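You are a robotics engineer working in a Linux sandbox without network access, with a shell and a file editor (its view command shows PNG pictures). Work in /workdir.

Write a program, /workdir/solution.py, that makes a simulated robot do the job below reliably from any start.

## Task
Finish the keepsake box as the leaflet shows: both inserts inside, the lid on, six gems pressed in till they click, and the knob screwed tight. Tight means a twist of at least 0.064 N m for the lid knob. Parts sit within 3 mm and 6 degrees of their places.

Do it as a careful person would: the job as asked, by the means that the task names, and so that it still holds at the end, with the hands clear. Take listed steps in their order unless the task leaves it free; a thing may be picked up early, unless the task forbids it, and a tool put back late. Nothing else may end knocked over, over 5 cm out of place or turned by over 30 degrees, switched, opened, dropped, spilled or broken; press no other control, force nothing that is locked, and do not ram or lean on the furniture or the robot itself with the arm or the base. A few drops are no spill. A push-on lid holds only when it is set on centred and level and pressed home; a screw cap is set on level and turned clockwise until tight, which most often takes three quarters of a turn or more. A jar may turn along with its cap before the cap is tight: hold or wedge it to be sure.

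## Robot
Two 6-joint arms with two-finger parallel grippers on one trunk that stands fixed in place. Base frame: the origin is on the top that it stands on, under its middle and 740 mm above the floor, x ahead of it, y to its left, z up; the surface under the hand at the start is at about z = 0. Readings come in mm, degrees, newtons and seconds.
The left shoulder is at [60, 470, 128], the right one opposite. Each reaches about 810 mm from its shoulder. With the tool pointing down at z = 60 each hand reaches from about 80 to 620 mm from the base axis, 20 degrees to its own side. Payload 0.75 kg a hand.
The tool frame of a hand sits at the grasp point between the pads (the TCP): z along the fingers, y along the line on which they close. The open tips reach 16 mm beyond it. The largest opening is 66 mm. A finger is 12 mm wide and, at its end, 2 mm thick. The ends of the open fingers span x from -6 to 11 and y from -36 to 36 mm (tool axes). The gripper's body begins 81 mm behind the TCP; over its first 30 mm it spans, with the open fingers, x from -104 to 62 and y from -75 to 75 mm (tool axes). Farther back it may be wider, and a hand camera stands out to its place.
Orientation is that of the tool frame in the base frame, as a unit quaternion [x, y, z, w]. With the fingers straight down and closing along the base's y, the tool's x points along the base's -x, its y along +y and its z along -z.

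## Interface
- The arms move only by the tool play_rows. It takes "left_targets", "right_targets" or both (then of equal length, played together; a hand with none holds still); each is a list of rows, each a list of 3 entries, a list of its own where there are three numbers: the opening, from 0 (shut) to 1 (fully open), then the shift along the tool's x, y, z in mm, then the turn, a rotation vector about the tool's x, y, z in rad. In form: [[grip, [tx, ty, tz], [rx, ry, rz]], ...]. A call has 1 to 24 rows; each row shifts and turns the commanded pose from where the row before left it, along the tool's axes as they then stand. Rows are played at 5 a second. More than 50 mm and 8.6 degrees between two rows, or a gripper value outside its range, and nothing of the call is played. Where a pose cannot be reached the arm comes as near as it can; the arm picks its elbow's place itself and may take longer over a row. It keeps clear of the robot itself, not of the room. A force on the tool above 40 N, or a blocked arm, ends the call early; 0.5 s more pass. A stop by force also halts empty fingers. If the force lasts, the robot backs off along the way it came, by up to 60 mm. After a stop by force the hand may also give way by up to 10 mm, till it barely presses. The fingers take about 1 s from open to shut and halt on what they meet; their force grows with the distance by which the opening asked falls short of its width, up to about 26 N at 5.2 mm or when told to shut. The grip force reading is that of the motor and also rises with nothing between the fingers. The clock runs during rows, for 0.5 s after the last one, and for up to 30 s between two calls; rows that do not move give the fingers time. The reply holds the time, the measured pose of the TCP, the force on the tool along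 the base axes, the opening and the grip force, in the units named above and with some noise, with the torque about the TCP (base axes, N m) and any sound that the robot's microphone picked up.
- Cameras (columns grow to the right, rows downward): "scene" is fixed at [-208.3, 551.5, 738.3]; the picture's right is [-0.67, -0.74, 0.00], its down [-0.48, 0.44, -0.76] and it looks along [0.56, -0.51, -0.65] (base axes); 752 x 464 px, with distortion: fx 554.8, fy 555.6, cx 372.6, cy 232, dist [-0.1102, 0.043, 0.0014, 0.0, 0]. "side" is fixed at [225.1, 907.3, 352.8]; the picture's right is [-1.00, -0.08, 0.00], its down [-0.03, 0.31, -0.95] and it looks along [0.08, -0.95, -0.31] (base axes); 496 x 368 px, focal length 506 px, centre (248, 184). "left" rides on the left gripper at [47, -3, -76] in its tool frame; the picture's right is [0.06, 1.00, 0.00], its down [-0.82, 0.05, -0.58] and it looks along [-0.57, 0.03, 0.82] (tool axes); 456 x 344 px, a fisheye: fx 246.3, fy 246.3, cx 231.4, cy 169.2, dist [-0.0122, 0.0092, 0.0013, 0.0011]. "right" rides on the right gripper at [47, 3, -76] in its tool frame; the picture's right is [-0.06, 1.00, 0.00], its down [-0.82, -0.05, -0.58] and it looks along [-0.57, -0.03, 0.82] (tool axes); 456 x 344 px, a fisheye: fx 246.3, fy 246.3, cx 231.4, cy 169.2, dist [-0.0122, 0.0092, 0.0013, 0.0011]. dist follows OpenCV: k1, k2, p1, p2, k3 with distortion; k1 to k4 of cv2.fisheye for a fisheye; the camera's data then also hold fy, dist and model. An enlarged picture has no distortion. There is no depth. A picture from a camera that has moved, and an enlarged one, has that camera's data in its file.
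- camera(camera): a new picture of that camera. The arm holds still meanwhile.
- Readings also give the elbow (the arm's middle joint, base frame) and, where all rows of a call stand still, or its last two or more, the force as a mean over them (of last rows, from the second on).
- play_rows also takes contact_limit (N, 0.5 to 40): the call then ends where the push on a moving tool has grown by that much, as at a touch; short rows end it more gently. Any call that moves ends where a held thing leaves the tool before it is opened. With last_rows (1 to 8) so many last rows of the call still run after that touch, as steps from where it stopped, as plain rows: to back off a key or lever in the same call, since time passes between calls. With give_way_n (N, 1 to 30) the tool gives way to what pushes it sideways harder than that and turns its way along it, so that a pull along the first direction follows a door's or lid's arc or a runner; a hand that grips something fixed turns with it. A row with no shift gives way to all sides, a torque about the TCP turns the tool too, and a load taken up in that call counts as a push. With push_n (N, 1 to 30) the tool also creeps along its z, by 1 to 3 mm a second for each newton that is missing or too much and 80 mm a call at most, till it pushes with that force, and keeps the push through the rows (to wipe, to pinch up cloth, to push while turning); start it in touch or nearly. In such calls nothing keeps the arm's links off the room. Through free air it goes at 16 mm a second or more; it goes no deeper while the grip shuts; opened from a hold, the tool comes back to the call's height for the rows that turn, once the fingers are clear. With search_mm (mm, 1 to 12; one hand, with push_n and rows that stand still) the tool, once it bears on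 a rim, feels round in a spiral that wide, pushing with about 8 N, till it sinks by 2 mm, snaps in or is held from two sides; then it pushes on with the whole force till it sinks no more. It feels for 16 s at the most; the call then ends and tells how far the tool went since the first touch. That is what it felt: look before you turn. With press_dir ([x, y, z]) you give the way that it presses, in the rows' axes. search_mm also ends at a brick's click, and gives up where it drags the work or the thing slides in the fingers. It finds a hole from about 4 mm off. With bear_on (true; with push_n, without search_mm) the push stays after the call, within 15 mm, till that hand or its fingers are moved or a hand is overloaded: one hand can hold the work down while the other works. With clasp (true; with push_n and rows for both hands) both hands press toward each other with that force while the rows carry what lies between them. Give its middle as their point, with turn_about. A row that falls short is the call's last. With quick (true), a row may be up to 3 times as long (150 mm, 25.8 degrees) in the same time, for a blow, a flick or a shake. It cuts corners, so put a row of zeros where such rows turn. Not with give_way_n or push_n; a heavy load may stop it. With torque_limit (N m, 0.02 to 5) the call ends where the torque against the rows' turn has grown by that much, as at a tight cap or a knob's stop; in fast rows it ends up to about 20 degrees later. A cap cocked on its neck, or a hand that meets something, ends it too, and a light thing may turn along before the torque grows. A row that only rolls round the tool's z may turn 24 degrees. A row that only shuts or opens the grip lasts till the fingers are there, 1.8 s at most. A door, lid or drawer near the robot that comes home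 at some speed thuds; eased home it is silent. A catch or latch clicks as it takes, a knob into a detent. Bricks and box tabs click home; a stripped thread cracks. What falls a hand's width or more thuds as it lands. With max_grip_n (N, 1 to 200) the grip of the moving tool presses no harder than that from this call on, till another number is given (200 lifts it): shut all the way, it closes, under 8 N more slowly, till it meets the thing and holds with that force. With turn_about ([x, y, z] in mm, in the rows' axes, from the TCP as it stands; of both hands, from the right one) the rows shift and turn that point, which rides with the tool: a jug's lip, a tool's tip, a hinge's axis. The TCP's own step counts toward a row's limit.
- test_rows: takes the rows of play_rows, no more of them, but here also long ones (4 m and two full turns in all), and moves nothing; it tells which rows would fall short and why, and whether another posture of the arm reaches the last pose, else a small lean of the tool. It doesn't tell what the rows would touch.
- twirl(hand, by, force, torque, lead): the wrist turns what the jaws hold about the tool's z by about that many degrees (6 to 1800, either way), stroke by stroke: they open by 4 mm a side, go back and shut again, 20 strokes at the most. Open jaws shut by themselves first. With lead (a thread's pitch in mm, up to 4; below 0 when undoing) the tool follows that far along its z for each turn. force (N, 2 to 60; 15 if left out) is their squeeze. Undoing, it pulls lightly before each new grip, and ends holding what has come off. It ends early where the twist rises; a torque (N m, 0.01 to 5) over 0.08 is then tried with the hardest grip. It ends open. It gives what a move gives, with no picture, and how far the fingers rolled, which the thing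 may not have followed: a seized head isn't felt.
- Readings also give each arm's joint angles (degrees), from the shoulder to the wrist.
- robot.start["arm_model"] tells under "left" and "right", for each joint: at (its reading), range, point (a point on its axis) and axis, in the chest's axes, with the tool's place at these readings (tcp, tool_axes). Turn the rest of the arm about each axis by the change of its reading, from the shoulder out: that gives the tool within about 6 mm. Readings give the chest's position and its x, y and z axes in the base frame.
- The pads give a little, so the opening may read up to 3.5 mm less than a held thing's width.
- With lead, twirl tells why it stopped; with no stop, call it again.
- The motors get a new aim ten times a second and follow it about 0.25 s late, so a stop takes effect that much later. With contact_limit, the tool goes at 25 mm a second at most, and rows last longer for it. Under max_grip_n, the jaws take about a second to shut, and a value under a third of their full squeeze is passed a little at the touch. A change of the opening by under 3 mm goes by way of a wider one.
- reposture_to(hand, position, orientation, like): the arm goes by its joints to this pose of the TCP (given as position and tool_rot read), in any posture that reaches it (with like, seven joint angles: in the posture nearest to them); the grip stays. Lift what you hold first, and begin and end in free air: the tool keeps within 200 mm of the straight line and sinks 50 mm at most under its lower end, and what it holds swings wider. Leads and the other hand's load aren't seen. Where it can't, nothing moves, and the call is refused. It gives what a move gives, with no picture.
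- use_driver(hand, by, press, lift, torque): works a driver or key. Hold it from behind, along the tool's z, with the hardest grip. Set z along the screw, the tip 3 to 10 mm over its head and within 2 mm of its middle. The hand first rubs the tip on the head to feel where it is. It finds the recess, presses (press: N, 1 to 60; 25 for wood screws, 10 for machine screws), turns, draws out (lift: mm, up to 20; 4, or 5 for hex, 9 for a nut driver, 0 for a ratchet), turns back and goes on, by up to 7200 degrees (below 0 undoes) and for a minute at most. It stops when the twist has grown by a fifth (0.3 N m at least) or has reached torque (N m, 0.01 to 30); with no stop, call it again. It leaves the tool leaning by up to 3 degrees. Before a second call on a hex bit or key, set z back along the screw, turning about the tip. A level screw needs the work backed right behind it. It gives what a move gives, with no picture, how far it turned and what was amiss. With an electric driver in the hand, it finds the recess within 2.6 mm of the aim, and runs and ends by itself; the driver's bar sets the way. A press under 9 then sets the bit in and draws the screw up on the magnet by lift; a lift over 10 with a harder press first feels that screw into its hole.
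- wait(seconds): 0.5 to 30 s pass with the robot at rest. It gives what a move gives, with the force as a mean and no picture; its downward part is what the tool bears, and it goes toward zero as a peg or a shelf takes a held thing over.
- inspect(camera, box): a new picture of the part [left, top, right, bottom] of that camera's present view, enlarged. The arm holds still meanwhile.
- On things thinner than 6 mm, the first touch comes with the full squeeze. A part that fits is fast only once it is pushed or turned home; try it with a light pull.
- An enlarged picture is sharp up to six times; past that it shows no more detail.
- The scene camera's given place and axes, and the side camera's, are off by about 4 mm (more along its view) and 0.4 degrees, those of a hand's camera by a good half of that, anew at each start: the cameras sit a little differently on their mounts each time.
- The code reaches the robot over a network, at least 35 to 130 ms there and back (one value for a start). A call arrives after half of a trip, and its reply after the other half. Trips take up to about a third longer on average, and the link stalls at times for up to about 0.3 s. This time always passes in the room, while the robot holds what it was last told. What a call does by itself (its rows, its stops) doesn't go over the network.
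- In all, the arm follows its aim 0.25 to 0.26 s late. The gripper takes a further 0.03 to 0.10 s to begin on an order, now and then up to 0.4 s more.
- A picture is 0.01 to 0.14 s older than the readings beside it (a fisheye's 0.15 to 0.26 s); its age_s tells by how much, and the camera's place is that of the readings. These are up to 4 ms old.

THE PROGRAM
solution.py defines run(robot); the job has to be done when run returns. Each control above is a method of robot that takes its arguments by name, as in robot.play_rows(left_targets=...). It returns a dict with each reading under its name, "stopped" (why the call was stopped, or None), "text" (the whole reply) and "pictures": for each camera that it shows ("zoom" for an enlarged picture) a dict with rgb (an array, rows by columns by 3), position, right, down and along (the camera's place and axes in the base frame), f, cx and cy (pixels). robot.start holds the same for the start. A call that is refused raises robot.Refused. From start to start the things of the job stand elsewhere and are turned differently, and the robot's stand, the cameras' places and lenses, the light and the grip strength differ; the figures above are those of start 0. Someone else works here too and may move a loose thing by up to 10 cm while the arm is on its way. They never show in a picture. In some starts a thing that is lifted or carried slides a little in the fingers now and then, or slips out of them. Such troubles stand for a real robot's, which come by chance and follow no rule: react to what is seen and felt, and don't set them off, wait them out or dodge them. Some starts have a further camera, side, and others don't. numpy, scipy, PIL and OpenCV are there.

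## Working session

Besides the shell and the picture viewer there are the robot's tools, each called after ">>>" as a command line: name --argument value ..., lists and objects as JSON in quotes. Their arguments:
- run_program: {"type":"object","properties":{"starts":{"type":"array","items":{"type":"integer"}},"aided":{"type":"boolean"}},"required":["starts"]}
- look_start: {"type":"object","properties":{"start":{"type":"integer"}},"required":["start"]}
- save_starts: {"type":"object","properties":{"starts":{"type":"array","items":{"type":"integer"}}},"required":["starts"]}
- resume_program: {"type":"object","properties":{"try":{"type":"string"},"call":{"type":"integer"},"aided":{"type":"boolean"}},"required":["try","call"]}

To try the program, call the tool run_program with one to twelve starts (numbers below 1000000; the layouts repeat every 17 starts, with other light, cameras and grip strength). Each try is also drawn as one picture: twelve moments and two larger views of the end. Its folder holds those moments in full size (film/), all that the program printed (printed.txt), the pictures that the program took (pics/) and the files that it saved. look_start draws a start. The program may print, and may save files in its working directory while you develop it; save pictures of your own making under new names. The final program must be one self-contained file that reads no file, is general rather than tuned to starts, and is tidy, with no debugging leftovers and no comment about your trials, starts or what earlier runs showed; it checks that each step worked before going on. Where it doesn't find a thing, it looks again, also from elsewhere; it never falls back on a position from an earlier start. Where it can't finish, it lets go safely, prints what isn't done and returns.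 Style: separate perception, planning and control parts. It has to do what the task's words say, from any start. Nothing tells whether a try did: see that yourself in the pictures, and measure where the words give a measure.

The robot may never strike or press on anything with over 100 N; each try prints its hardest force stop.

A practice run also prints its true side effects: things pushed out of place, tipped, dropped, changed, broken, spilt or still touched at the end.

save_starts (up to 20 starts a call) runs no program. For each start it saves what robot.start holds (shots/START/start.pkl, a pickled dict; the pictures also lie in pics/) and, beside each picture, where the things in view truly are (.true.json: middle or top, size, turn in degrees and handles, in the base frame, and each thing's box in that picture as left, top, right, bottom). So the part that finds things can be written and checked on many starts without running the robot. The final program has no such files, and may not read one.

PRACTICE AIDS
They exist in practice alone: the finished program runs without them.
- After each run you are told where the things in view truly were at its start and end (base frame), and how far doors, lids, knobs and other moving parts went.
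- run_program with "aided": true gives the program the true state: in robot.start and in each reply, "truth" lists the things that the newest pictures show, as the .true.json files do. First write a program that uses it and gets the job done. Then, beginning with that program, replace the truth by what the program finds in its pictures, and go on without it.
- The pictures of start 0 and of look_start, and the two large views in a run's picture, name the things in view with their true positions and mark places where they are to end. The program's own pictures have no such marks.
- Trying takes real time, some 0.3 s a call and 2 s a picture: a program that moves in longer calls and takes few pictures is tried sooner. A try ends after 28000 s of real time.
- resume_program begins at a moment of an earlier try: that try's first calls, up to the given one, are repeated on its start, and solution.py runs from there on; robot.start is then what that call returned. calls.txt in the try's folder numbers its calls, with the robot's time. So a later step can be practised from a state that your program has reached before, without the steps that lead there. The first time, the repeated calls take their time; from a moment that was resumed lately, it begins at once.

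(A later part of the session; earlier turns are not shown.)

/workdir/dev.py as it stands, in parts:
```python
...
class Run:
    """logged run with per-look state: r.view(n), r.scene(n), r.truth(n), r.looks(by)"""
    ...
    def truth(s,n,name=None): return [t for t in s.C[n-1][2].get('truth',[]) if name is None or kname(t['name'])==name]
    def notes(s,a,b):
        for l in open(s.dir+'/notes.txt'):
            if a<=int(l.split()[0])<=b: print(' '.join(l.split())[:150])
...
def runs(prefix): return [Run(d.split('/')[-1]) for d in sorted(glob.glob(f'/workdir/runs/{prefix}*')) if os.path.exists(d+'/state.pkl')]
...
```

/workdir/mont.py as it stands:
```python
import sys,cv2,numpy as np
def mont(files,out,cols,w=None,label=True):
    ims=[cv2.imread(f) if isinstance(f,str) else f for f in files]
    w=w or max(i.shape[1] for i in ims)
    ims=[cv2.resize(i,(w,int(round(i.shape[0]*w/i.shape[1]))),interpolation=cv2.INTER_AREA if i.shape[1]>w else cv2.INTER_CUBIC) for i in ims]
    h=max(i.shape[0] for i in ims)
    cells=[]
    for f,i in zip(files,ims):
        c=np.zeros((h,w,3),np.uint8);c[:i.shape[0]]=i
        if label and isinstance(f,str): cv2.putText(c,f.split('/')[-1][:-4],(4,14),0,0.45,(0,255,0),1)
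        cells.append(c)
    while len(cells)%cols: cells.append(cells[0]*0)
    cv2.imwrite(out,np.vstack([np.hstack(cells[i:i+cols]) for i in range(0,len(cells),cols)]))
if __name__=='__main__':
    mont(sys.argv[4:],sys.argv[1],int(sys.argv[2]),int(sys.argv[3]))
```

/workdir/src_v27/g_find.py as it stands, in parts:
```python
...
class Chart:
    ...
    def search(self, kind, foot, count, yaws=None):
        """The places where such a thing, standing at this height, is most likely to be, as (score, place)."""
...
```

>>> run_program --starts '[188,189,190,192,193,194,197,199,200,202,203,205]' --aided true

```text
start 188: the program ran to its end; ended at 1643 s after 681 calls; force stops 0; side effects: none; picture: runs/028_start188/film.png
truly, at the start (base frame, mm): ring insert middle [278.0, 351.0, 20.0], turned 105.0 degrees; earring insert middle [167.0, -109.0, 16.0], turned 33.0 degrees; keepsake box lid middle [499.0, 360.0, 20.0], turned -1.0 degrees; oval gem middle [435.0, 14.0, 14.0], turned -30.0 degrees; oval gem middle [465.0, -88.0, 14.0], turned -12.0 degrees; square gem middle [294.0, -3.0, 14.0], turned 54.0 degrees; square gem middle [348.0, -74.0, 14.0], turned 145.0 degrees; round gem middle [239.0, 81.0, 14.0], turned 105.0 degrees; round gem middle [484.0, -263.0, 14.0], turned 2.0 degrees; lid knob middle [227.0, -10.0, 22.0], turned -21.0 degrees; yellow oval gem middle [320.0, -123.0, 14.0], turned -70.0 degrees; red square gem middle [265.0, -178.0, 14.0], turned -70.0 degrees; keepsake box middle [370.0, 87.0, 28.0], turned -90.0 degrees; keepsake box project board middle [350.0, 87.0, 4.0], turned -90.0 degrees; keepsake box leaflet middle [600.0, 87.0, 133.0], turned -90.0 degrees
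truly, at the end (base frame, mm): ring insert middle [382.0, 135.0, 26.0], turned 88.0 degrees; earring insert middle [379.0, 32.0, 25.0], turned -92.0 degrees; keepsake box lid middle [379.0, 83.0, 54.0], turned -92.0 degrees; oval gem middle [381.0, 119.0, 64.0], turned 86.0 degrees; oval gem middle [378.0, 47.0, 64.0], turned 89.0 degrees; square gem middle [381.0, 145.0, 64.0], turned -89.0 degrees; square gem middle [377.0, 21.0, 64.0], turned 88.0 degrees; round gem middle [382.0, 170.0, 64.0], turned 86.0 degrees; round gem middle [376.0, -4.0, 64.0], turned -119.0 degrees; lid knob middle [379.0, 83.0, 71.0], turned -13.0 degrees; red square gem middle [265.0, -178.0, 14.0], turned -70.0 degrees; pink t-shirt middle [326.0, 627.0, 32.0], its own corners (two of the hem, then the upper outer ends) [[240.0, 612.0, 2.0], [317.0, 631.0, 1.0], [374.0, 528.0, 1.0], [269.0, 700.0, 1.0]], the middle of its top edge [415.0, 599.0, 2.0], 20% lying open; yellow oval gem middle [320.0, -123.0, 14.0], turned -70.0 degrees; keepsake box project board middle [350.0, 87.0, 4.0], turned -90.0 degrees; keepsake box middle [380.0, 83.0, 28.0], turned -92.0 degrees
Fitting the left square gem: the square gem isn't where it was.
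The keepsake box is finished.

start 189: the program ran to its end; ended at 1555 s after 647 calls; force stops 0; side effects: none; picture: runs/028_start189/film.png
truly, at the start (base frame, mm): ring insert middle [224.0, 361.0, 20.0], turned 116.0 degrees; earring insert middle [186.0, -42.0, 19.0], turned 149.0 degrees; keepsake box lid middle [356.0, 384.0, 20.0], turned -74.0 degrees; oval gem middle [207.0, 269.0, 14.0], turned -180.0 degrees; oval gem middle [281.0, -292.0, 6.0], turned -41.0 degrees; square gem middle [96.0, -134.0, 6.0], turned 106.0 degrees; square gem middle [431.0, -258.0, 14.0], turned 49.0 degrees; round gem middle [421.0, 181.0, 14.0], turned 112.0 degrees; round gem middle [460.0, -185.0, 6.0], turned -171.0 degrees; lid knob middle [111.0, 87.0, 14.0], turned 93.0 degrees; keepsake box middle [320.0, 87.0, 28.0], turned -90.0 degrees; keepsake box project board middle [300.0, 87.0, 4.0], turned -90.0 degrees; yellow oval gem middle [270.0, -123.0, 14.0], turned -70.0 degrees; keepsake box leaflet middle [555.0, 90.0, 133.0], turned -91.0 degrees; red square gem middle [215.0, -178.0, 14.0], turned -70.0 degrees
truly, at the end (base frame, mm): ring insert middle [321.0, 140.0, 26.0], turned 89.0 degrees; earring insert middle [318.0, 37.0, 25.0], turned -91.0 degrees; keepsake box lid middle [319.0, 88.0, 54.0], turned -91.0 degrees; oval gem middle [320.0, 124.0, 64.0], turned -91.0 degrees; oval gem middle [319.0, 52.0, 64.0], turned 87.0 degrees; square gem middle [321.0, 150.0, 64.0], turned -1.0 degrees; square gem middle [318.0, 26.0, 64.0], turned -2.0 degrees; round gem middle [321.0, 175.0, 64.0], turned 93.0 degrees; round gem middle [317.0, 1.0, 64.0], turned 42.0 degrees; lid knob middle [319.0, 88.0, 71.0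], turned 107.0 degrees; pink t-shirt middle [276.0, 626.0, 32.0], its own corners (two of the hem, then the upper outer ends) [[191.0, 612.0, 2.0], [268.0, 630.0, 1.0], [324.0, 528.0, 1.0], [219.0, 700.0, 1.0]], the middle of its top edge [366.0, 599.0, 2.0], 20% lying open; red square gem middle [215.0, -178.0, 14.0], turned -70.0 degrees; yellow oval gem middle [270.0, -123.0, 14.0], turned -70.0 degrees; keepsake box middle [319.0, 89.0, 28.0], turned -91.0 degrees; keepsake box project board middle [300.0, 87.0, 4.0], turned -90.0 degrees
Fitting the ring insert: the ring insert isn't where it was.
The keepsake box is finished.

start 190: the program ran to its end; ended at 1898 s after 751 calls; force stops 0; side effects: none; picture: runs/028_start190/film.png
truly, at the start (base frame, mm): ring insert middle [218.0, 71.0, 20.0], turned 63.0 degrees; earring insert middle [264.0, -305.0, 19.0], turned 12.0 degrees; keepsake box lid middle [261.0, 245.0, 20.0], turned -23.0 degrees; oval gem middle [240.0, -166.0, 14.0], turned -29.0 degrees; oval gem middle [221.0, -71.0, 14.0], turned 149.0 degrees; square gem middle [145.0, 21.0, 6.0], turned 132.0 degrees; square gem middle [442.0, -145.0, 14.0], turned -155.0 degrees; round gem middle [115.0, -157.0, 6.0], turned -147.0 degrees; round gem middle [490.0, -276.0, 14.0], turned -92.0 degrees; lid knob middle [342.0, -220.0, 22.0], turned 117.0 degrees; yellow oval gem middle [320.0, -173.0, 14.0], turned -70.0 degrees; keepsake box middle [370.0, 37.0, 28.0], turned -90.0 degrees; keepsake box project board middle [350.0, 37.0, 4.0], turned -90.0 degrees; red square gem middle [265.0, -228.0, 14.0], turned -70.0 degrees; keepsake box leaflet middle [609.0, 1.0, 133.0], turned -90.0 degrees
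truly, at the end (base frame, mm): ring insert middle [369.0, 89.0, 26.0], turned 90.0 degrees; earring insert middle [367.0, -15.0, 25.0], turned 90.0 degrees; keepsake box lid middle [368.0, 37.0, 54.0], turned -90.0 degrees; oval gem middle [367.0, 1.0, 64.0], turned 92.0 degrees; oval gem middle [368.0, 73.0, 64.0], turned 92.0 degrees; square gem middle [368.0, 99.0, 64.0], turned 178.0 degrees; square gem middle [367.0, -25.0, 64.0], turned -88.0 degrees; round gem middle [368.0, 124.0, 64.0], turned 151.0 degrees; round gem middle [367.0, -50.0, 64.0], turned -40.0 degrees; lid knob middle [368.0, 37.0, 71.0], turned 88.0 degrees; red square gem middle [265.0, -228.0, 14.0], turned -70.0 degrees; pink t-shirt middle [326.0, 577.0, 32.0], its own corners (two of the hem, then the upper outer ends) [[240.0, 562.0, 2.0], [318.0, 581.0, 1.0], [374.0, 478.0, 1.0], [269.0, 650.0, 1.0]], the middle of its top edge [415.0, 549.0, 2.0], 20% lying open; yellow oval gem middle [320.0, -173.0, 14.0], turned -70.0 degrees; keepsake box middle [368.0, 37.0, 28.0], turned -90.0 degrees; keepsake box project board middle [350.0, 37.0, 4.0], turned -90.0 degrees
Fitting the lid: the lid slipped out of the fingers.
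Fitting the left square gem: the fingers missed the square gem.
Fitting the knob: the knob slipped out of the fingers.
Fitting the knob: the knob slipped out of the fingers.
The keepsake box is finished.

start 192: the program ran to its end; ended at 1623 s after 662 calls; force stops 1, the hardest at 40 N; side effects: none; picture: runs/028_start192/film.png
truly, at the start (base frame, mm): ring insert middle [226.0, 63.0, 20.0], turned -74.0 degrees; earring insert middle [428.0, -386.0, 16.0], turned -2.0 degrees; keepsake box lid middle [433.0, 272.0, 20.0], turned 93.0 degrees; oval gem middle [275.0, -133.0, 14.0], turned -15.0 degrees; oval gem middle [243.0, -347.0, 14.0], turned -30.0 degrees; square gem middle [131.0, -57.0, 6.0], turned -3.0 degrees; square gem middle [432.0, 8.0, 14.0], turned 11.0 degrees; round gem middle [510.0, -293.0, 6.0], turned 135.0 degrees; round gem middle [556.0, -279.0, 6.0], turned 110.0 degrees; lid knob middle [417.0, -452.0, 14.0], turned -130.0 degrees; keepsake box middle [370.0, -13.0, 28.0], turned -90.0 degrees; keepsake box project board middle [350.0, -13.0, 4.0], turned -90.0 degrees; yellow oval gem middle [320.0, -223.0, 14.0], turned -70.0 degrees; red square gem middle [265.0, -278.0, 14.0], turned -70.0 degrees; keepsake box leaflet middle [602.0, 12.0, 133.0], turned -90.0 degrees
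truly, at the end (base frame, mm): ring insert middle [370.0, 40.0, 26.0], turned -91.0 degrees; earring insert middle [367.0, -61.0, 25.0], turned 89.0 degrees; keepsake box lid middle [368.0, -11.0, 54.0], turned -91.0 degrees; oval gem middle [369.0, 25.0, 64.0], turned 88.0 degrees; oval gem middle [367.0, -47.0, 64.0], turned -92.0 degrees; square gem middle [370.0, 51.0, 64.0], turned -91.0 degrees; round gem middle [370.0, 76.0, 64.0], turned 148.0 degrees; lid knob middle [368.0, -11.0, 71.0], turned -75.0 degrees; red square gem middle [265.0, -278.0, 14.0], turned -70.0 degrees; pink t-shirt middle [326.0, 527.0, 32.0], its own corners (two of the hem, then the upper outer ends) [[240.0, 512.0, 2.0], [318.0, 531.0, 1.0], [374.0, 428.0, 1.0], [269.0, 600.0, 1.0]], the middle of its top edge [415.0, 499.0, 2.0], 20% lying open; yellow oval gem middle [320.0, -223.0, 14.0], turned -70.0 degrees
Fitting the left oval gem: the fingers missed the oval gem.
Fitting the left round gem: the round gem slipped out of the fingers.
The keepsake box is finished.

start 193: the program ran to its end; ended at 2031 s after 819 calls; force stops 0; side effects: none; picture: runs/028_start193/film.png
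truly, at the start (base frame, mm): ring insert middle [166.0, 253.0, 20.0], turned 69.0 degrees; earring insert middle [391.0, -307.0, 19.0], turned -73.0 degrees; keepsake box lid middle [316.0, 310.0, 20.0], turned 116.0 degrees; oval gem middle [140.0, 91.0, 8.0], turned -105.0 degrees; oval gem middle [99.0, -198.0, 6.0], turned 47.0 degrees; square gem middle [244.0, -359.0, 6.0], turned -11.0 degrees; square gem middle [333.0, -208.0, 14.0], turned -147.0 degrees; round gem middle [316.0, -103.0, 14.0], turned -60.0 degrees; round gem middle [218.0, -298.0, 14.0], turned 164.0 degrees; lid knob middle [167.0, -88.0, 22.0], turned 81.0 degrees; yellow oval gem middle [270.0, -173.0, 14.0], turned -70.0 degrees; keepsake box middle [320.0, 37.0, 28.0], turned -90.0 degrees; red square gem middle [215.0, -228.0, 14.0], turned -70.0 degrees; keepsake box project board middle [300.0, 37.0, 4.0], turned -90.0 degrees; keepsake box leaflet middle [554.0, 124.0, 133.0], turned -90.0 degrees
truly, at the end (base frame, mm): ring insert middle [323.0, 86.0, 26.0], turned 88.0 degrees; earring insert middle [318.0, -16.0, 25.0], turned -92.0 degrees; keepsake box lid middle [321.0, 35.0, 54.0], turned 88.0 degrees; oval gem middle [322.0, 71.0, 64.0], turned -93.0 degrees; oval gem middle [319.0, -1.0, 64.0], turned -91.0 degrees; square gem middle [318.0, -27.0, 64.0], turned 88.0 degrees; square gem middle [323.0, 97.0, 64.0], turned -93.0 degrees; round gem middle [324.0, 122.0, 64.0], turned -123.0 degrees; round gem middle [317.0, -52.0, 64.0], turned -164.0 degrees; lid knob middle [321.0, 35.0, 71.0], turned 96.0 degrees; pink t-shirt middle [276.0, 576.0, 32.0], its own corners (two of the hem, then the upper outer ends) [[191.0, 562.0, 2.0], [268.0, 580.0, 1.0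], [324.0, 478.0, 1.0], [219.0, 650.0, 1.0]], the middle of its top edge [366.0, 549.0, 2.0], 20% lying open; red square gem middle [215.0, -228.0, 14.0], turned -70.0 degrees; yellow oval gem middle [270.0, -173.0, 14.0], turned -70.0 degrees; keepsake box middle [321.0, 35.0, 28.0], turned -92.0 degrees; keepsake box project board middle [300.0, 37.0, 4.0], turned -90.0 degrees; keepsake box leaflet middle [554.0, 124.0, 133.0], turned -90.0 degrees
Fitting the left oval gem: the oval gem slipped out of the fingers.
Fitting the left oval gem: the oval gem isn't where it was.
The keepsake box is finished.

start 194: the program ran to its end; ended at 1898 s after 756 calls; force stops 0; side effects: none; picture: runs/028_start194/film.png
truly, at the start (base frame, mm): ring insert middle [206.0, 394.0, 20.0], turned 38.0 degrees; earring insert middle [188.0, -282.0, 18.0], turned -139.0 degrees; keepsake box lid middle [354.0, 370.0, 20.0], turned -77.0 degrees; oval gem middle [155.0, 43.0, 14.0], turned 65.0 degrees; oval gem middle [247.0, -22.0, 14.0], turned -111.0 degrees; square gem middle [171.0, -202.0, 14.0], turned -30.0 degrees; square gem middle [197.0, 167.0, 14.0], turned 166.0 degrees; round gem middle [444.0, -251.0, 14.0], turned -178.0 degrees; round gem middle [254.0, 55.0, 14.0], turned 20.0 degrees; lid knob middle [344.0, -151.0, 22.0], turned -165.0 degrees; keepsake box middle [320.0, 87.0, 28.0], turned -90.0 degrees; keepsake box project board middle [300.0, 87.0, 4.0], turned -90.0 degrees; yellow oval gem middle [270.0, -123.0, 14.0], turned -70.0 degrees; red square gem middle [215.0, -178.0, 14.0], turned -70.0 degrees; keepsake box leaflet middle [556.0, 90.0, 133.0], turned -89.0 degrees; pink t-shirt middle [276.0, 627.0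, 32.0], its own corners (two of the hem, then the upper outer ends) [[190.0, 612.0, 2.0], [267.0, 631.0, 1.0], [324.0, 528.0, 1.0], [219.0, 700.0, 1.0]], the middle of its top edge [365.0, 599.0, 2.0], 20% lying open
truly, at the end (base frame, mm): ring insert middle [317.0, 136.0, 26.0], turned -89.0 degrees; earring insert middle [319.0, 35.0, 25.0], turned 91.0 degrees; keepsake box lid middle [318.0, 86.0, 54.0], turned -90.0 degrees; oval gem middle [318.0, 50.0, 64.0], turned -88.0 degrees; oval gem middle [317.0, 122.0, 64.0], turned -87.0 degrees; square gem middle [318.0, 24.0, 64.0], turned 0.0 degrees; square gem middle [317.0, 148.0, 64.0], turned 180.0 degrees; round gem middle [318.0, -1.0, 64.0], turned -127.0 degrees; round gem middle [317.0, 173.0, 64.0], turned -61.0 degrees; lid knob middle [318.0, 86.0, 71.0], turned 155.0 degrees; pink t-shirt middle [276.0, 627.0, 32.0], its own corners (two of the hem, then the upper outer ends) [[190.0, 612.0, 2.0], [267.0, 631.0, 1.0], [324.0, 528.0, 1.0], [219.0, 700.0, 1.0]], the middle of its top edge [365.0, 599.0, 2.0], 20% lying open; red square gem middle [215.0, -178.0, 14.0], turned -70.0 degrees; yellow oval gem middle [270.0, -123.0, 14.0], turned -70.0 degrees; keepsake box middle [318.0, 86.0, 28.0], turned -90.0 degrees; keepsake box project board middle [300.0, 87.0, 4.0], turned -90.0 degrees
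Fitting the left oval gem: the oval gem isn't in its seat.
Fitting the right oval gem: the oval gem isn't in its seat.
The keepsake box is finished.

start 197: the program ran to its end; ended at 1759 s after 707 calls; force stops 0; side effects: none; picture: runs/028_start197/film.png
truly, at the start (base frame, mm): ring insert middle [182.0, 256.0, 20.0], turned 105.0 degrees; earring insert middle [402.0, 15.0, 19.0], turned -97.0 degrees; keepsake box lid middle [302.0, 386.0, 20.0], turned 88.0 degrees; oval gem middle [316.0, -269.0, 14.0], turned -3.0 degrees; oval gem middle [160.0, -168.0, 14.0], turned 2.0 degrees; square gem middle [396.0, -130.0, 14.0], turned -47.0 degrees; square gem middle [265.0, -188.0, 14.0], turned 70.0 degrees; round gem middle [294.0, -346.0, 6.0], turned 23.0 degrees; round gem middle [171.0, 99.0, 14.0], turned -83.0 degrees; lid knob middle [446.0, -271.0, 22.0], turned 152.0 degrees; keepsake box middle [320.0, 87.0, 28.0], turned -90.0 degrees; yellow oval gem middle [270.0, -123.0, 14.0], turned -70.0 degrees; keepsake box project board middle [300.0, 87.0, 4.0], turned -90.0 degrees; red square gem middle [215.0, -178.0, 14.0], turned -70.0 degrees; keepsake box leaflet middle [559.0, 72.0, 133.0], turned -91.0 degrees; pink t-shirt middle [276.0, 627.0, 32.0], its own corners (two of the hem, then the upper outer ends) [[190.0, 612.0, 2.0], [267.0, 631.0, 1.0], [324.0, 528.0, 1.0], [219.0, 700.0, 1.0]], the middle of its top edge [365.0, 599.0, 2.0], 20% lying open
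truly, at the end (base frame, mm): ring insert middle [327.0, 143.0, 26.0], turned 89.0 degrees; earring insert middle [325.0, 40.0, 25.0], turned -91.0 degrees; keepsake box lid middle [325.0, 92.0, 54.0], turned 89.0 degrees; oval gem middle [324.0, 56.0, 64.0], turned -91.0 degrees; oval gem middle [326.0, 128.0, 64.0], turned 89.0 degrees; square gem middle [326.0, 154.0, 64.0], turned 89.0 degrees; square gem middle [323.0, 30.0, 64.0], turned 179.0 degrees; round gem middle [323.0, 5.0, 64.0], turned 68.0 degrees; round gem middle [327.0, 179.0, 64.0], turned -87.0 degrees; lid knob middle [325.0, 92.0, 71.0], turned 105.0 degrees; pink t-shirt middle [276.0, 627.0, 32.0], its own corners (two of the hem, then the upper outer ends) [[190.0, 612.0, 2.0], [267.0, 631.0, 1.0], [324.0, 528.0, 1.0], [219.0, 700.0, 1.0]], the middle of its top edge [365.0, 599.0, 2.0], 20% lying open; red square gem middle [215.0, -178.0, 14.0], turned -70.0 degrees; yellow oval gem middle [270.0, -123.0, 14.0], turned -70.0 degrees; keepsake box middle [325.0, 92.0, 28.0], turned -91.0 degrees; keepsake box project board middle [300.0, 87.0, 4.0], turned -90.0 degrees
Fitting the earring insert: the earring insert isn't where it was.
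The keepsake box is finished.

start 199: the program ran to its end; ended at 1467 s after 623 calls; force stops 0; side effects: none; picture: runs/028_start199/film.png
truly, at the start (base frame, mm): ring insert middle [167.0, 309.0, 20.0], turned 57.0 degrees; earring insert middle [230.0, -280.0, 18.0], turned -10.0 degrees; keepsake box lid middle [400.0, 263.0, 20.0], turned -88.0 degrees; oval gem middle [309.0, 249.0, 14.0], turned 93.0 degrees; oval gem middle [409.0, -84.0, 14.0], turned -85.0 degrees; square gem middle [271.0, -194.0, 14.0], turned 61.0 degrees; square gem middle [184.0, -102.0, 14.0], turned 21.0 degrees; round gem middle [316.0, -54.0, 14.0], turned 162.0 degrees; round gem middle [173.0, -201.0, 14.0], turned 38.0 degrees; lid knob middle [397.0, -133.0, 22.0], turned 111.0 degrees; yellow oval gem middle [270.0, -123.0, 14.0], turned -70.0 degrees; red square gem middle [215.0, -178.0, 14.0], turned -70.0 degrees; keepsake box middle [320.0, 87.0, 28.0], turned -90.0 degrees; keepsake box project board middle [300.0, 87.0, 4.0], turned -90.0 degrees; keepsake box leaflet middle [550.0, 87.0, 133.0], turned -90.0 degrees; pink t-shirt middle [276.0, 626.0, 32.0], its own corners (two of the hem, then the upper outer ends) [[191.0, 612.0, 2.0], [268.0, 630.0, 1.0], [324.0, 528.0, 1.0], [219.0, 700.0, 1.0]], the middle of its top edge [366.0, 599.0, 2.0], 20% lying open
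truly, at the end (base frame, mm): ring insert middle [321.0, 139.0, 26.0], turned 90.0 degrees; earring insert middle [320.0, 35.0, 25.0], turned -91.0 degrees; keepsake box lid middle [320.0, 87.0, 54.0], turned -90.0 degrees; oval gem middle [320.0, 123.0, 64.0], turned 90.0 degrees; oval gem middle [320.0, 51.0, 64.0], turned 92.0 degrees; square gem middle [320.0, 25.0, 64.0], turned -90.0 degrees; square gem middle [320.0, 149.0, 64.0], turned -90.0 degrees; round gem middle [320.0, 174.0, 64.0], turned -2.0 degrees; round gem middle [320.0, 0.0, 64.0], turned 56.0 degrees; lid knob middle [320.0, 87.0, 71.0], turned 62.0 degrees; pink t-shirt middle [276.0, 626.0, 32.0], its own corners (two of the hem, then the upper outer ends) [[191.0, 612.0, 2.0], [268.0, 630.0, 1.0], [324.0, 528.0, 1.0], [219.0, 700.0, 1.0]], the middle of its top edge [366.0, 599.0, 2.0], 20% lying open; red square gem middle [215.0, -178.0, 14.0], turned -70.0 degrees; yellow oval gem middle [270.0, -123.0, 14.0], turned -70.0 degrees; keepsake box middle [320.0, 87.0, 28.0], turned -90.0 degrees; keepsake box project board middle [300.0, 87.0, 4.0], turned -90.0 degrees
Fitting the ring insert: the ring insert isn't where it was.
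The keepsake box is finished.

start 200: the program ran to its end; ended at 1661 s after 667 calls; force stops 0; side effects: none; picture: runs/028_start200/film.png
truly, at the start (base frame, mm): ring insert middle [198.0, 15.0, 20.0], turned -151.0 degrees; earring insert middle [198.0, -284.0, 18.0], turned 103.0 degrees; keepsake box lid middle [214.0, 230.0, 20.0], turned 80.0 degrees; oval gem middle [417.0, 185.0, 14.0], turned -43.0 degrees; oval gem middle [421.0, -128.0, 14.0], turned 116.0 degrees; square gem middle [369.0, -170.0, 14.0], turned 6.0 degrees; square gem middle [128.0, -184.0, 6.0], turned -21.0 degrees; round gem middle [206.0, -57.0, 14.0], turned 34.0 degrees; round gem middle [444.0, -162.0, 14.0], turned -84.0 degrees; lid knob middle [307.0, -331.0, 14.0], turned 107.0 degrees; keepsake box middle [320.0, 87.0, 28.0], turned -90.0 degrees; yellow oval gem middle [270.0, -123.0, 14.0], turned -70.0 degrees; keepsake box project board middle [300.0, 87.0, 4.0], turned -90.0 degrees; red square gem middle [215.0, -178.0, 14.0], turned -70.0 degrees; keepsake box leaflet middle [559.0, 95.0, 133.0], turned -91.0 degrees
truly, at the end (base frame, mm): ring insert middle [327.0, 138.0, 26.0], turned -90.0 degrees; earring insert middle [325.0, 35.0, 25.0], turned -90.0 degrees; keepsake box lid middle [326.0, 86.0, 54.0], turned 90.0 degrees; oval gem middle [326.0, 122.0, 64.0], turned -89.0 degrees; oval gem middle [325.0, 50.0, 64.0], turned 89.0 degrees; square gem middle [326.0, 148.0, 64.0], turned -180.0 degrees; square gem middle [325.0, 24.0, 64.0], turned -90.0 degrees; round gem middle [326.0, 173.0, 64.0], turned -116.0 degrees; round gem middle [325.0, -1.0, 64.0], turned -86.0 degrees; lid knob middle [326.0, 86.0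, 71.0], turned 86.0 degrees; pink t-shirt middle [276.0, 627.0, 32.0], its own corners (two of the hem, then the upper outer ends) [[190.0, 612.0, 2.0], [267.0, 631.0, 1.0], [324.0, 528.0, 1.0], [219.0, 700.0, 1.0]], the middle of its top edge [365.0, 599.0, 2.0], 20% lying open; red square gem middle [215.0, -178.0, 14.0], turned -70.0 degrees; yellow oval gem middle [270.0, -123.0, 14.0], turned -70.0 degrees; keepsake box middle [325.0, 86.0, 28.0], turned -90.0 degrees; keepsake box project board middle [300.0, 87.0, 4.0], turned -90.0 degrees
The keepsake box is finished.

start 202: the program ran to its end; ended at 1282 s after 546 calls; force stops 0; side effects: none; picture: runs/028_start202/film.png
truly, at the start (base frame, mm): ring insert middle [265.0, 349.0, 20.0], turned 88.0 degrees; earring insert middle [299.0, -256.0, 19.0], turned 25.0 degrees; keepsake box lid middle [386.0, 327.0, 20.0], turned -94.0 degrees; oval gem middle [180.0, -32.0, 14.0], turned 140.0 degrees; oval gem middle [158.0, -314.0, 6.0], turned 40.0 degrees; square gem middle [422.0, 58.0, 14.0], turned 83.0 degrees; square gem middle [232.0, 121.0, 14.0], turned -74.0 degrees; round gem middle [372.0, 164.0, 14.0], turned -167.0 degrees; round gem middle [223.0, -5.0, 14.0], turned -137.0 degrees; lid knob middle [423.0, 23.0, 22.0], turned -5.0 degrees; keepsake box middle [320.0, 87.0, 28.0], turned -90.0 degrees; keepsake box project board middle [300.0, 87.0, 4.0], turned -90.0 degrees; yellow oval gem middle [270.0, -123.0, 14.0], turned -70.0 degrees; red square gem middle [215.0, -178.0, 14.0], turned -70.0 degrees; keepsake box leaflet middle [561.0, 39.0, 133.0], turned -89.0 degrees; pink t-shirt middle [276.0, 626.0, 32.0], its own corners (two of the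 hem, then the upper outer ends) [[191.0, 612.0, 2.0], [268.0, 630.0, 1.0], [324.0, 528.0, 1.0], [219.0, 700.0, 1.0]], the middle of its top edge [366.0, 599.0, 2.0], 20% lying open
truly, at the end (base frame, mm): ring insert middle [317.0, 139.0, 26.0], turned 90.0 degrees; earring insert middle [316.0, 37.0, 25.0], turned 89.0 degrees; keepsake box lid middle [316.0, 88.0, 54.0], turned -91.0 degrees; oval gem middle [316.0, 124.0, 64.0], turned -90.0 degrees; oval gem middle [315.0, 52.0, 64.0], turned 88.0 degrees; square gem middle [315.0, 26.0, 64.0], turned 90.0 degrees; square gem middle [316.0, 150.0, 64.0], turned -90.0 degrees; round gem middle [317.0, 175.0, 64.0], turned 120.0 degrees; round gem middle [315.0, 1.0, 64.0], turned -132.0 degrees; lid knob middle [316.0, 88.0, 71.0], turned -5.0 degrees; pink t-shirt middle [276.0, 626.0, 32.0], its own corners (two of the hem, then the upper outer ends) [[191.0, 612.0, 2.0], [268.0, 630.0, 1.0], [324.0, 528.0, 1.0], [219.0, 700.0, 1.0]], the middle of its top edge [366.0, 599.0, 2.0], 20% lying open; red square gem middle [215.0, -178.0, 14.0], turned -70.0 degrees; yellow oval gem middle [270.0, -123.0, 14.0], turned -70.0 degrees; keepsake box middle [316.0, 88.0, 28.0], turned -90.0 degrees; keepsake box project board middle [300.0, 87.0, 4.0], turned -90.0 degrees
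The keepsake box is finished.

start 203: the program ran to its end; ended at 1970 s after 793 calls; force stops 0; side effects: none; picture: runs/028_start203/film.png
truly, at the start (base frame, mm): ring insert middle [167.0, 255.0, 20.0], turned -97.0 degrees; earring insert middle [356.0, -94.0, 19.0], turned -173.0 degrees; keepsake box lid middle [233.0, 397.0, 20.0], turned -153.0 degrees; oval gem middle [265.0, 97.0, 14.0], turned 17.0 degrees; oval gem middle [457.0, -202.0, 11.0], turned -123.0 degrees; square gem middle [428.0, 1.0, 14.0], turned 113.0 degrees; square gem middle [162.0, -16.0, 14.0], turned -39.0 degrees; round gem middle [392.0, -335.0, 6.0], turned -48.0 degrees; round gem middle [367.0, -291.0, 6.0], turned 180.0 degrees; lid knob middle [488.0, -153.0, 14.0], turned 173.0 degrees; keepsake box middle [320.0, 87.0, 28.0], turned -90.0 degrees; yellow oval gem middle [270.0, -123.0, 14.0], turned -70.0 degrees; keepsake box project board middle [300.0, 87.0, 4.0], turned -90.0 degrees; red square gem middle [215.0, -178.0, 14.0], turned -70.0 degrees; keepsake box leaflet middle [552.0, 109.0, 133.0], turned -90.0 degrees
truly, at the end (base frame, mm): ring insert middle [316.0, 136.0, 26.0], turned -89.0 degrees; earring insert middle [317.0, 33.0, 25.0], turned -89.0 degrees; keepsake box lid middle [317.0, 84.0, 54.0], turned 91.0 degrees; oval gem middle [317.0, 120.0, 64.0], turned 92.0 degrees; oval gem middle [317.0, 48.0, 64.0], turned 91.0 degrees; square gem middle [316.0, 146.0, 64.0], turned 90.0 degrees; square gem middle [317.0, 22.0, 64.0], turned 0.0 degrees; round gem middle [318.0, -3.0, 64.0], turned 12.0 degrees; round gem middle [316.0, 171.0, 64.0], turned 94.0 degrees; lid knob middle [317.0, 84.0, 71.0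], turned 107.0 degrees; pink t-shirt middle [276.0, 627.0, 32.0], its own corners (two of the hem, then the upper outer ends) [[190.0, 612.0, 2.0], [267.0, 631.0, 1.0], [324.0, 528.0, 1.0], [219.0, 700.0, 1.0]], the middle of its top edge [365.0, 599.0, 2.0], 20% lying open; red square gem middle [215.0, -178.0, 14.0], turned -70.0 degrees; yellow oval gem middle [270.0, -123.0, 14.0], turned -70.0 degrees; keepsake box middle [317.0, 85.0, 28.0], turned -89.0 degrees; keepsake box project board middle [300.0, 87.0, 4.0], turned -90.0 degrees
Fitting the right square gem: the square gem isn't where it was.
Fitting the knob: the knob slipped out of the fingers.
The keepsake box is finished.

start 205: the program ran to its end; ended at 1504 s after 626 calls; force stops 0; side effects: none; picture: runs/028_start205/film.png
truly, at the start (base frame, mm): ring insert middle [278.0, 351.0, 20.0], turned 105.0 degrees; earring insert middle [167.0, -109.0, 16.0], turned 33.0 degrees; keepsake box lid middle [499.0, 360.0, 20.0], turned -1.0 degrees; oval gem middle [435.0, 14.0, 14.0], turned -30.0 degrees; oval gem middle [465.0, -88.0, 14.0], turned -12.0 degrees; square gem middle [294.0, -3.0, 14.0], turned 54.0 degrees; square gem middle [348.0, -74.0, 14.0], turned 145.0 degrees; round gem middle [239.0, 81.0, 14.0], turned 105.0 degrees; round gem middle [484.0, -263.0, 14.0], turned 2.0 degrees; lid knob middle [227.0, -10.0, 22.0], turned -21.0 degrees; keepsake box middle [370.0, 87.0, 28.0], turned -90.0 degrees; yellow oval gem middle [320.0, -123.0, 14.0], turned -70.0 degrees; keepsake box project board middle [350.0, 87.0, 4.0], turned -90.0 degrees; red square gem middle [265.0, -178.0, 14.0], turned -70.0 degrees; keepsake box leaflet middle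 [600.0, 87.0, 133.0], turned -90.0 degrees
truly, at the end (base frame, mm): ring insert middle [375.0, 134.0, 26.0], turned 91.0 degrees; earring insert middle [377.0, 30.0, 25.0], turned -89.0 degrees; keepsake box lid middle [375.0, 83.0, 54.0], turned -89.0 degrees; oval gem middle [374.0, 119.0, 64.0], turned 91.0 degrees; oval gem middle [375.0, 47.0, 64.0], turned 92.0 degrees; square gem middle [374.0, 145.0, 64.0], turned 1.0 degrees; square gem middle [376.0, 21.0, 64.0], turned -89.0 degrees; round gem middle [373.0, 169.0, 64.0], turned 104.0 degrees; round gem middle [376.0, -4.0, 64.0], turned -117.0 degrees; lid knob middle [375.0, 83.0, 71.0], turned -7.0 degrees; red square gem middle [265.0, -178.0, 14.0], turned -70.0 degrees; pink t-shirt middle [326.0, 626.0, 32.0], its own corners (two of the hem, then the upper outer ends) [[241.0, 612.0, 2.0], [318.0, 630.0, 1.0], [374.0, 528.0, 1.0], [269.0, 700.0, 1.0]], the middle of its top edge [416.0, 599.0, 2.0], 20% lying open; yellow oval gem middle [320.0, -123.0, 14.0], turned -70.0 degrees; keepsake box project board middle [350.0, 87.0, 4.0], turned -90.0 degrees; keepsake box middle [375.0, 82.0, 28.0], turned -89.0 degrees
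Fitting the lid: the lid slipped out of the fingers.
Fitting the lid: the lid isn't in its seat.
The keepsake box is finished.
```

```bash
cd /workdir; export OMP_NUM_THREADS=1; cat > t103.py <<'EOF'
from dev import *
import re
for r in runs(sys.argv[1]):
    L=[(int(l.split()[0]),' '.join(l.split()[1:])) for l in open(r.dir+'/notes.txt')]
    for i,(n,l) in enumerate(L):
        if l.startswith('SETBACK') and "where it was" not in l:
            print('==',r.name,n,l[8:])
            plan=[x for x in L[:i] if x[1].startswith('PLAN')][-1]
            print('    ',plan[0],plan[1][:100])
            for k,x in [y for y in L[max(i-6,0):i] if not y[1].startswith(('poised','tie','found'))][-3:]: print('    ',k,x[:100])
EOF
python3 t103.py 028
```

```text
== 028_start190 133 the lid the lid slipped out of the fingers
     114 PLAN the lid left 180 0 True 11.95 [371.21 32.98 40.99] 0.20
     131 hold [ 0.56 0.07 -0.3 0.3 -0.65 0.07] 57.40
     131 fit box 0.72 0.69 517 [ 0.06 -0.09 -0.18 -0.08 -0.09 0. ]
     133 REPLY left None stopped in row 7 (left hand): the held thing left the tool; the commanded pose is no
== 028_start190 264 the left square gem the fingers missed the square gem
     251 PLAN the left square gem left 270 0 True 3.33 [370.87 94.84 55.71] 0.39
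     259 fit square gem 0.39 0.37 485 [-0. 0. 0.01 0.02 -0.23 0.07]
     262 lowered [-0.19 -0.99 -0.25 -0.2 0.09 0. ]
     263 gripped 0.00 15.60
== 028_start190 553 the knob the knob slipped out of the fingers
     540 PLAN the knob left 300 0 True 4.92 [371.75 33.82 57.09] 0.22
     551 lowered [-1.35 0.94 -1.67 0.33 0.01 -0.08]
     552 gripped 22.30 23.15
     553 REPLY left None stopped in row 9 (left hand): the held thing left the tool; the commanded pose is no
== 028_start190 597 the knob the knob slipped out of the fingers
     585 PLAN the knob left 285 0 True 4.94 [367.9 33.6 57.05] 0.47
     596 fit knob 0.64 0.38 109 [ 0.18 -0.34 -0.01 1.63 0.41 -0.06]
     596 hold [0.69 0.13 0.61 0.41 1.86 0.33] 22.60
     597 REPLY left None stopped in row 13 (left hand): the held thing left the tool; the commanded pose is n
== 028_start192 174 the left oval gem the fingers missed the oval gem
     164 PLAN the left oval gem right 0 3 False 6.41 [277.78 -9.78 8. ] 0.00
     169 fit oval gem 0.42 0.36 253 [ 0. 0.03 -0. 0.25 -0.03 -0.16]
     172 lowered [ 0.54 0.73 -0.6 -0.22 0.08 0.2 ]
     173 gripped 0.00 16.00
== 028_start192 416 the left round gem the round gem slipped out of the fingers
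     404 PLAN the left round gem right 15 21 False 11.86 [278.47 -10.49 8. ] 0.00
     414 lowered [-0.19 -0.17 0.04 -0.16 0.28 0.17]
     415 gripped 12.70 14.57
     416 REPLY right None stopped in row 4 (right hand): the force on the tool passed its limit at 40 N (the 
== 028_start193 182 the left oval gem the oval gem slipped out of the fingers
     168 PLAN the left oval gem left 270 -57 False 19.44 [215.75 83.31 9.94] 15.00
     181 fit oval gem 0.93 0.19 99 [-1.09 0.33 0.3 -2.83 1.63 0.43]
     181 hold [-0.16 0.24 0.51 1.66 2.66 0.74] 25.50
     182 REPLY left None stopped in row 13 (left hand): the held thing left the tool; the commanded pose is n
== 028_start194 195 the left oval gem the oval gem isn't in its seat
     160 PLAN the left oval gem left 180 0 True 3.48 [318.79 117.85 57.07] 1.66
     188 down [-0.29 -0.09 0.96 0.31 0.36 0.16]
     195 seated oval gem [0.49 0.59 0.8 0.74 0.44 0.82 0.57 0.57 0.6 ] 1.375992e-07
     195 SEATED? the left oval gem False [314.0, 123.0, 65.0] 7 -86.00
== 028_start194 304 the right oval gem the oval gem isn't in its seat
     269 PLAN the right oval gem left 180 0 True 3.39 [319.15 45.19 58.63] 0.38
     296 down [-1.15 -0.91 0.03 0.2 0.41 -0.03]
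     304 seated oval gem [0.48 0.34 0.58 0.61 0.51 0.83 0.59 0.48] 5.1129097e-09
     304 SEATED? the right oval gem False [315.0, 50.0, 65.0] 9 94.00
== 028_start203 638 the knob the knob slipped out of the fingers
     627 PLAN the knob left 285 0 True 4.67 [321.03 88.39 59.87] 0.24
     636 lowered [ 0.75 0.08 -0.39 -0.61 -0.07 0.02]
     637 gripped 22.60 23.15
     638 REPLY left None stopped in row 9 (left hand): the held thing left the tool; the commanded pose is no
== 028_start205 123 the lid the lid slipped out of the fingers
     109 PLAN the lid left 180 0 True 11.79 [370.43 88.23 42.04] 0.32
     121 lowered [ 1.03 -0.68 0.32 -0.09 -0.15 0.01]
     122 gripped 57.40 58.00
     123 REPLY left None stopped in row 9 (left hand): the held thing left the tool; the commanded pose is no
== 028_start205 186 the lid the lid isn't in its seat
     154 PLAN the lid left 180 0 True 11.80 [366.23 91.47 42. ] 0.00
     178 pressed 20 [374.16 81.04 63.77]
     186 seated lid 0.44 106 [-0.22 -0.47 -0.16 0.07 0. -0.09] 0.62
     186 SEATED? the lid False [376.0, 82.0, 54.0] 0 -89.00
```

```bash
cd /workdir; export OMP_NUM_THREADS=1; awk '($1>=196 && $1<=262)||($1>=305 && $1<=372)' runs/028_start194/notes.txt | grep -E "PLAN|SEATED|REPLY|tip press|down|SETB" | tr -s ' ' | cut -c1-100; cat > t104.py <<'EOF'
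from dev import *
import re
r=Run('028_start192')
for n in range(411,419):
    nm,kw,rr=r.C[n-1]
    print(n,nm,rr.get('right_position'),rr.get('right_wrist_force'),rr.get('right_grip_width'),[t['centre'] for t in r.truth(n,'round gem')],[(t['centre'],t['yaw']) for t in r.truth(n,'leaflet')])
print([l for l in r.C[415][2]['text'].split('\n') if not l.startswith(('left','right_','chest','time'))][:4])
print([(t['name'],t['centre']) for n in range(len(r.C),len(r.C)-120,-1) for t in r.truth(n) if t['name'] in('round gem','square gem') and t['centre'][1]<-20][:2])
R=[]
for d in sorted(glob.glob('runs/02[14568]*/notes.txt')):
    L=[' '.join(l.split()[1:]) for l in open(d)]
    for i,l in enumerate(L):
        if l.startswith('lowered'):
            F=[x for x in L[max(i-6,0):i] if x.startswith('fit ')][-2:]
            if len(F)==2 and L[i+1].startswith('gripped'):
                s=[float(re.search(r' (\d\.\d\d) ',x).group(1)) for x in F];R.append((round(s[1]/s[0],2),float(L[i+1].split()[1]),F[0].split()[1]))
print(len(R),sorted(R)[:16])
EOF
python3 t104.py
```

```text
225 SEATED? the left oval gem True [314.0, 123.0, 65.0] 7 -86.00
230 REPLY left snap None []
230 tip press [ 0.99 -1.24 1.78 -0.07 -0.23 -0.23] 1
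236 PLAN the right oval gem left 180 9 False 6.11 [187.98 32.06 8. ] 0.00
255 set down [-1.17 -2.42 -0.24 -0.08 -0. -0.33]
332 SEATED? the right oval gem False [315.0, 50.0, 65.0] 9 94.00
345 PLAN the right oval gem left 270 -129 False 28.79 [408.28 117.64 16. ] 90.00
362 set down [ 1.59 -0.88 3.49 -0.49 0.04 -0.16]
370 PLAN the right oval gem left 180 0 True 3.71 [319.5 50.65 58.87] 0.40
411 play_rows [516.8, -290.5, 46.8] [9.4, 4.3, -0.6] 28.5 [[510.0, -293.0, 6.0], [556.0, -279.0, 6.0]] [([602.0, 12.0, 133.0], -90.0)]
412 play_rows [513.9, -291.8, 36.9] [-3.4, -1.8, 2.1] 28.5 [[510.0, -293.0, 6.0], [556.0, -279.0, 6.0]] [([602.0, 12.0, 133.0], -90.0)]
413 play_rows [513.4, -292.1, 28.1] [-1.2, -0.3, 3.1] 28.5 [[510.0, -293.0, 6.0], [556.0, -279.0, 6.0]] [([602.0, 12.0, 133.0], -90.0)]
414 play_rows [513.0, -292.0, 26.6] [-2.7, -0.4, 3.1] 28.5 [[510.0, -293.0, 6.0], [556.0, -279.0, 6.0]] [([602.0, 12.0, 133.0], -90.0)]
415 play_rows [511.7, -292.5, 24.9] [-7.5, -3.2, 3.1] 12.7 [[510.0, -293.0, 7.0], [556.0, -279.0, 6.0]] [([602.0, 12.0, 133.0], -90.0)]
416 play_rows [511.1, -292.5, 29.2] [-3.4, -0.7, 0.8] 0.0 [[510.0, -291.0, 6.0], [556.0, -279.0, 6.0]] [([602.0, 12.0, 133.0], -90.0)]
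417 play_rows [507.3, -293.5, 88.4] [0.7, -0.6, -6.3] 0.0 [[510.0, -291.0, 6.0], [556.0, -279.0, 6.0]] [([602.0, 12.0, 133.0], -90.0)]
418 play_rows [232.7, -396.3, 220.3] [6.1, -0.1, 3.5] 0.0 [[510.0, -291.0, 6.0], [556.0, -279.0, 6.0]] []
["right joints allow a turn about the tool's z of: [160.0, -180.0]", 'stops so far: 1, the hardest at 40 N', 'stopped in row 4 (right hand): the force on the tool passed its limit at 40 N (the readings are from after the stop); the commanded pose is now the measured one']
[('square gem', [367.0, -73.0, 64.0]), ('round gem', [366.0, -98.0, 64.0])]
743 [(0.49, 0.0, 'oval'), (0.49, 0.0, 'oval'), (0.49, 0.0, 'round'), (0.49, 0.0, 'square'), (0.49, 0.0, 'square'), (0.52, 14.6, 'oval'), (0.56, 14.4, 'oval'), (0.56, 14.7, 'oval'), (0.56, 25.5, 'oval'), (0.57, 14.4, 'square'), (0.57, 14.4, 'square'), (0.57, 14.4, 'square'), (0.57, 14.6, 'oval'), (0.57, 14.8, 'square'), (0.57, 25.4, 'oval'), (0.58, 14.5, 'square')]
```

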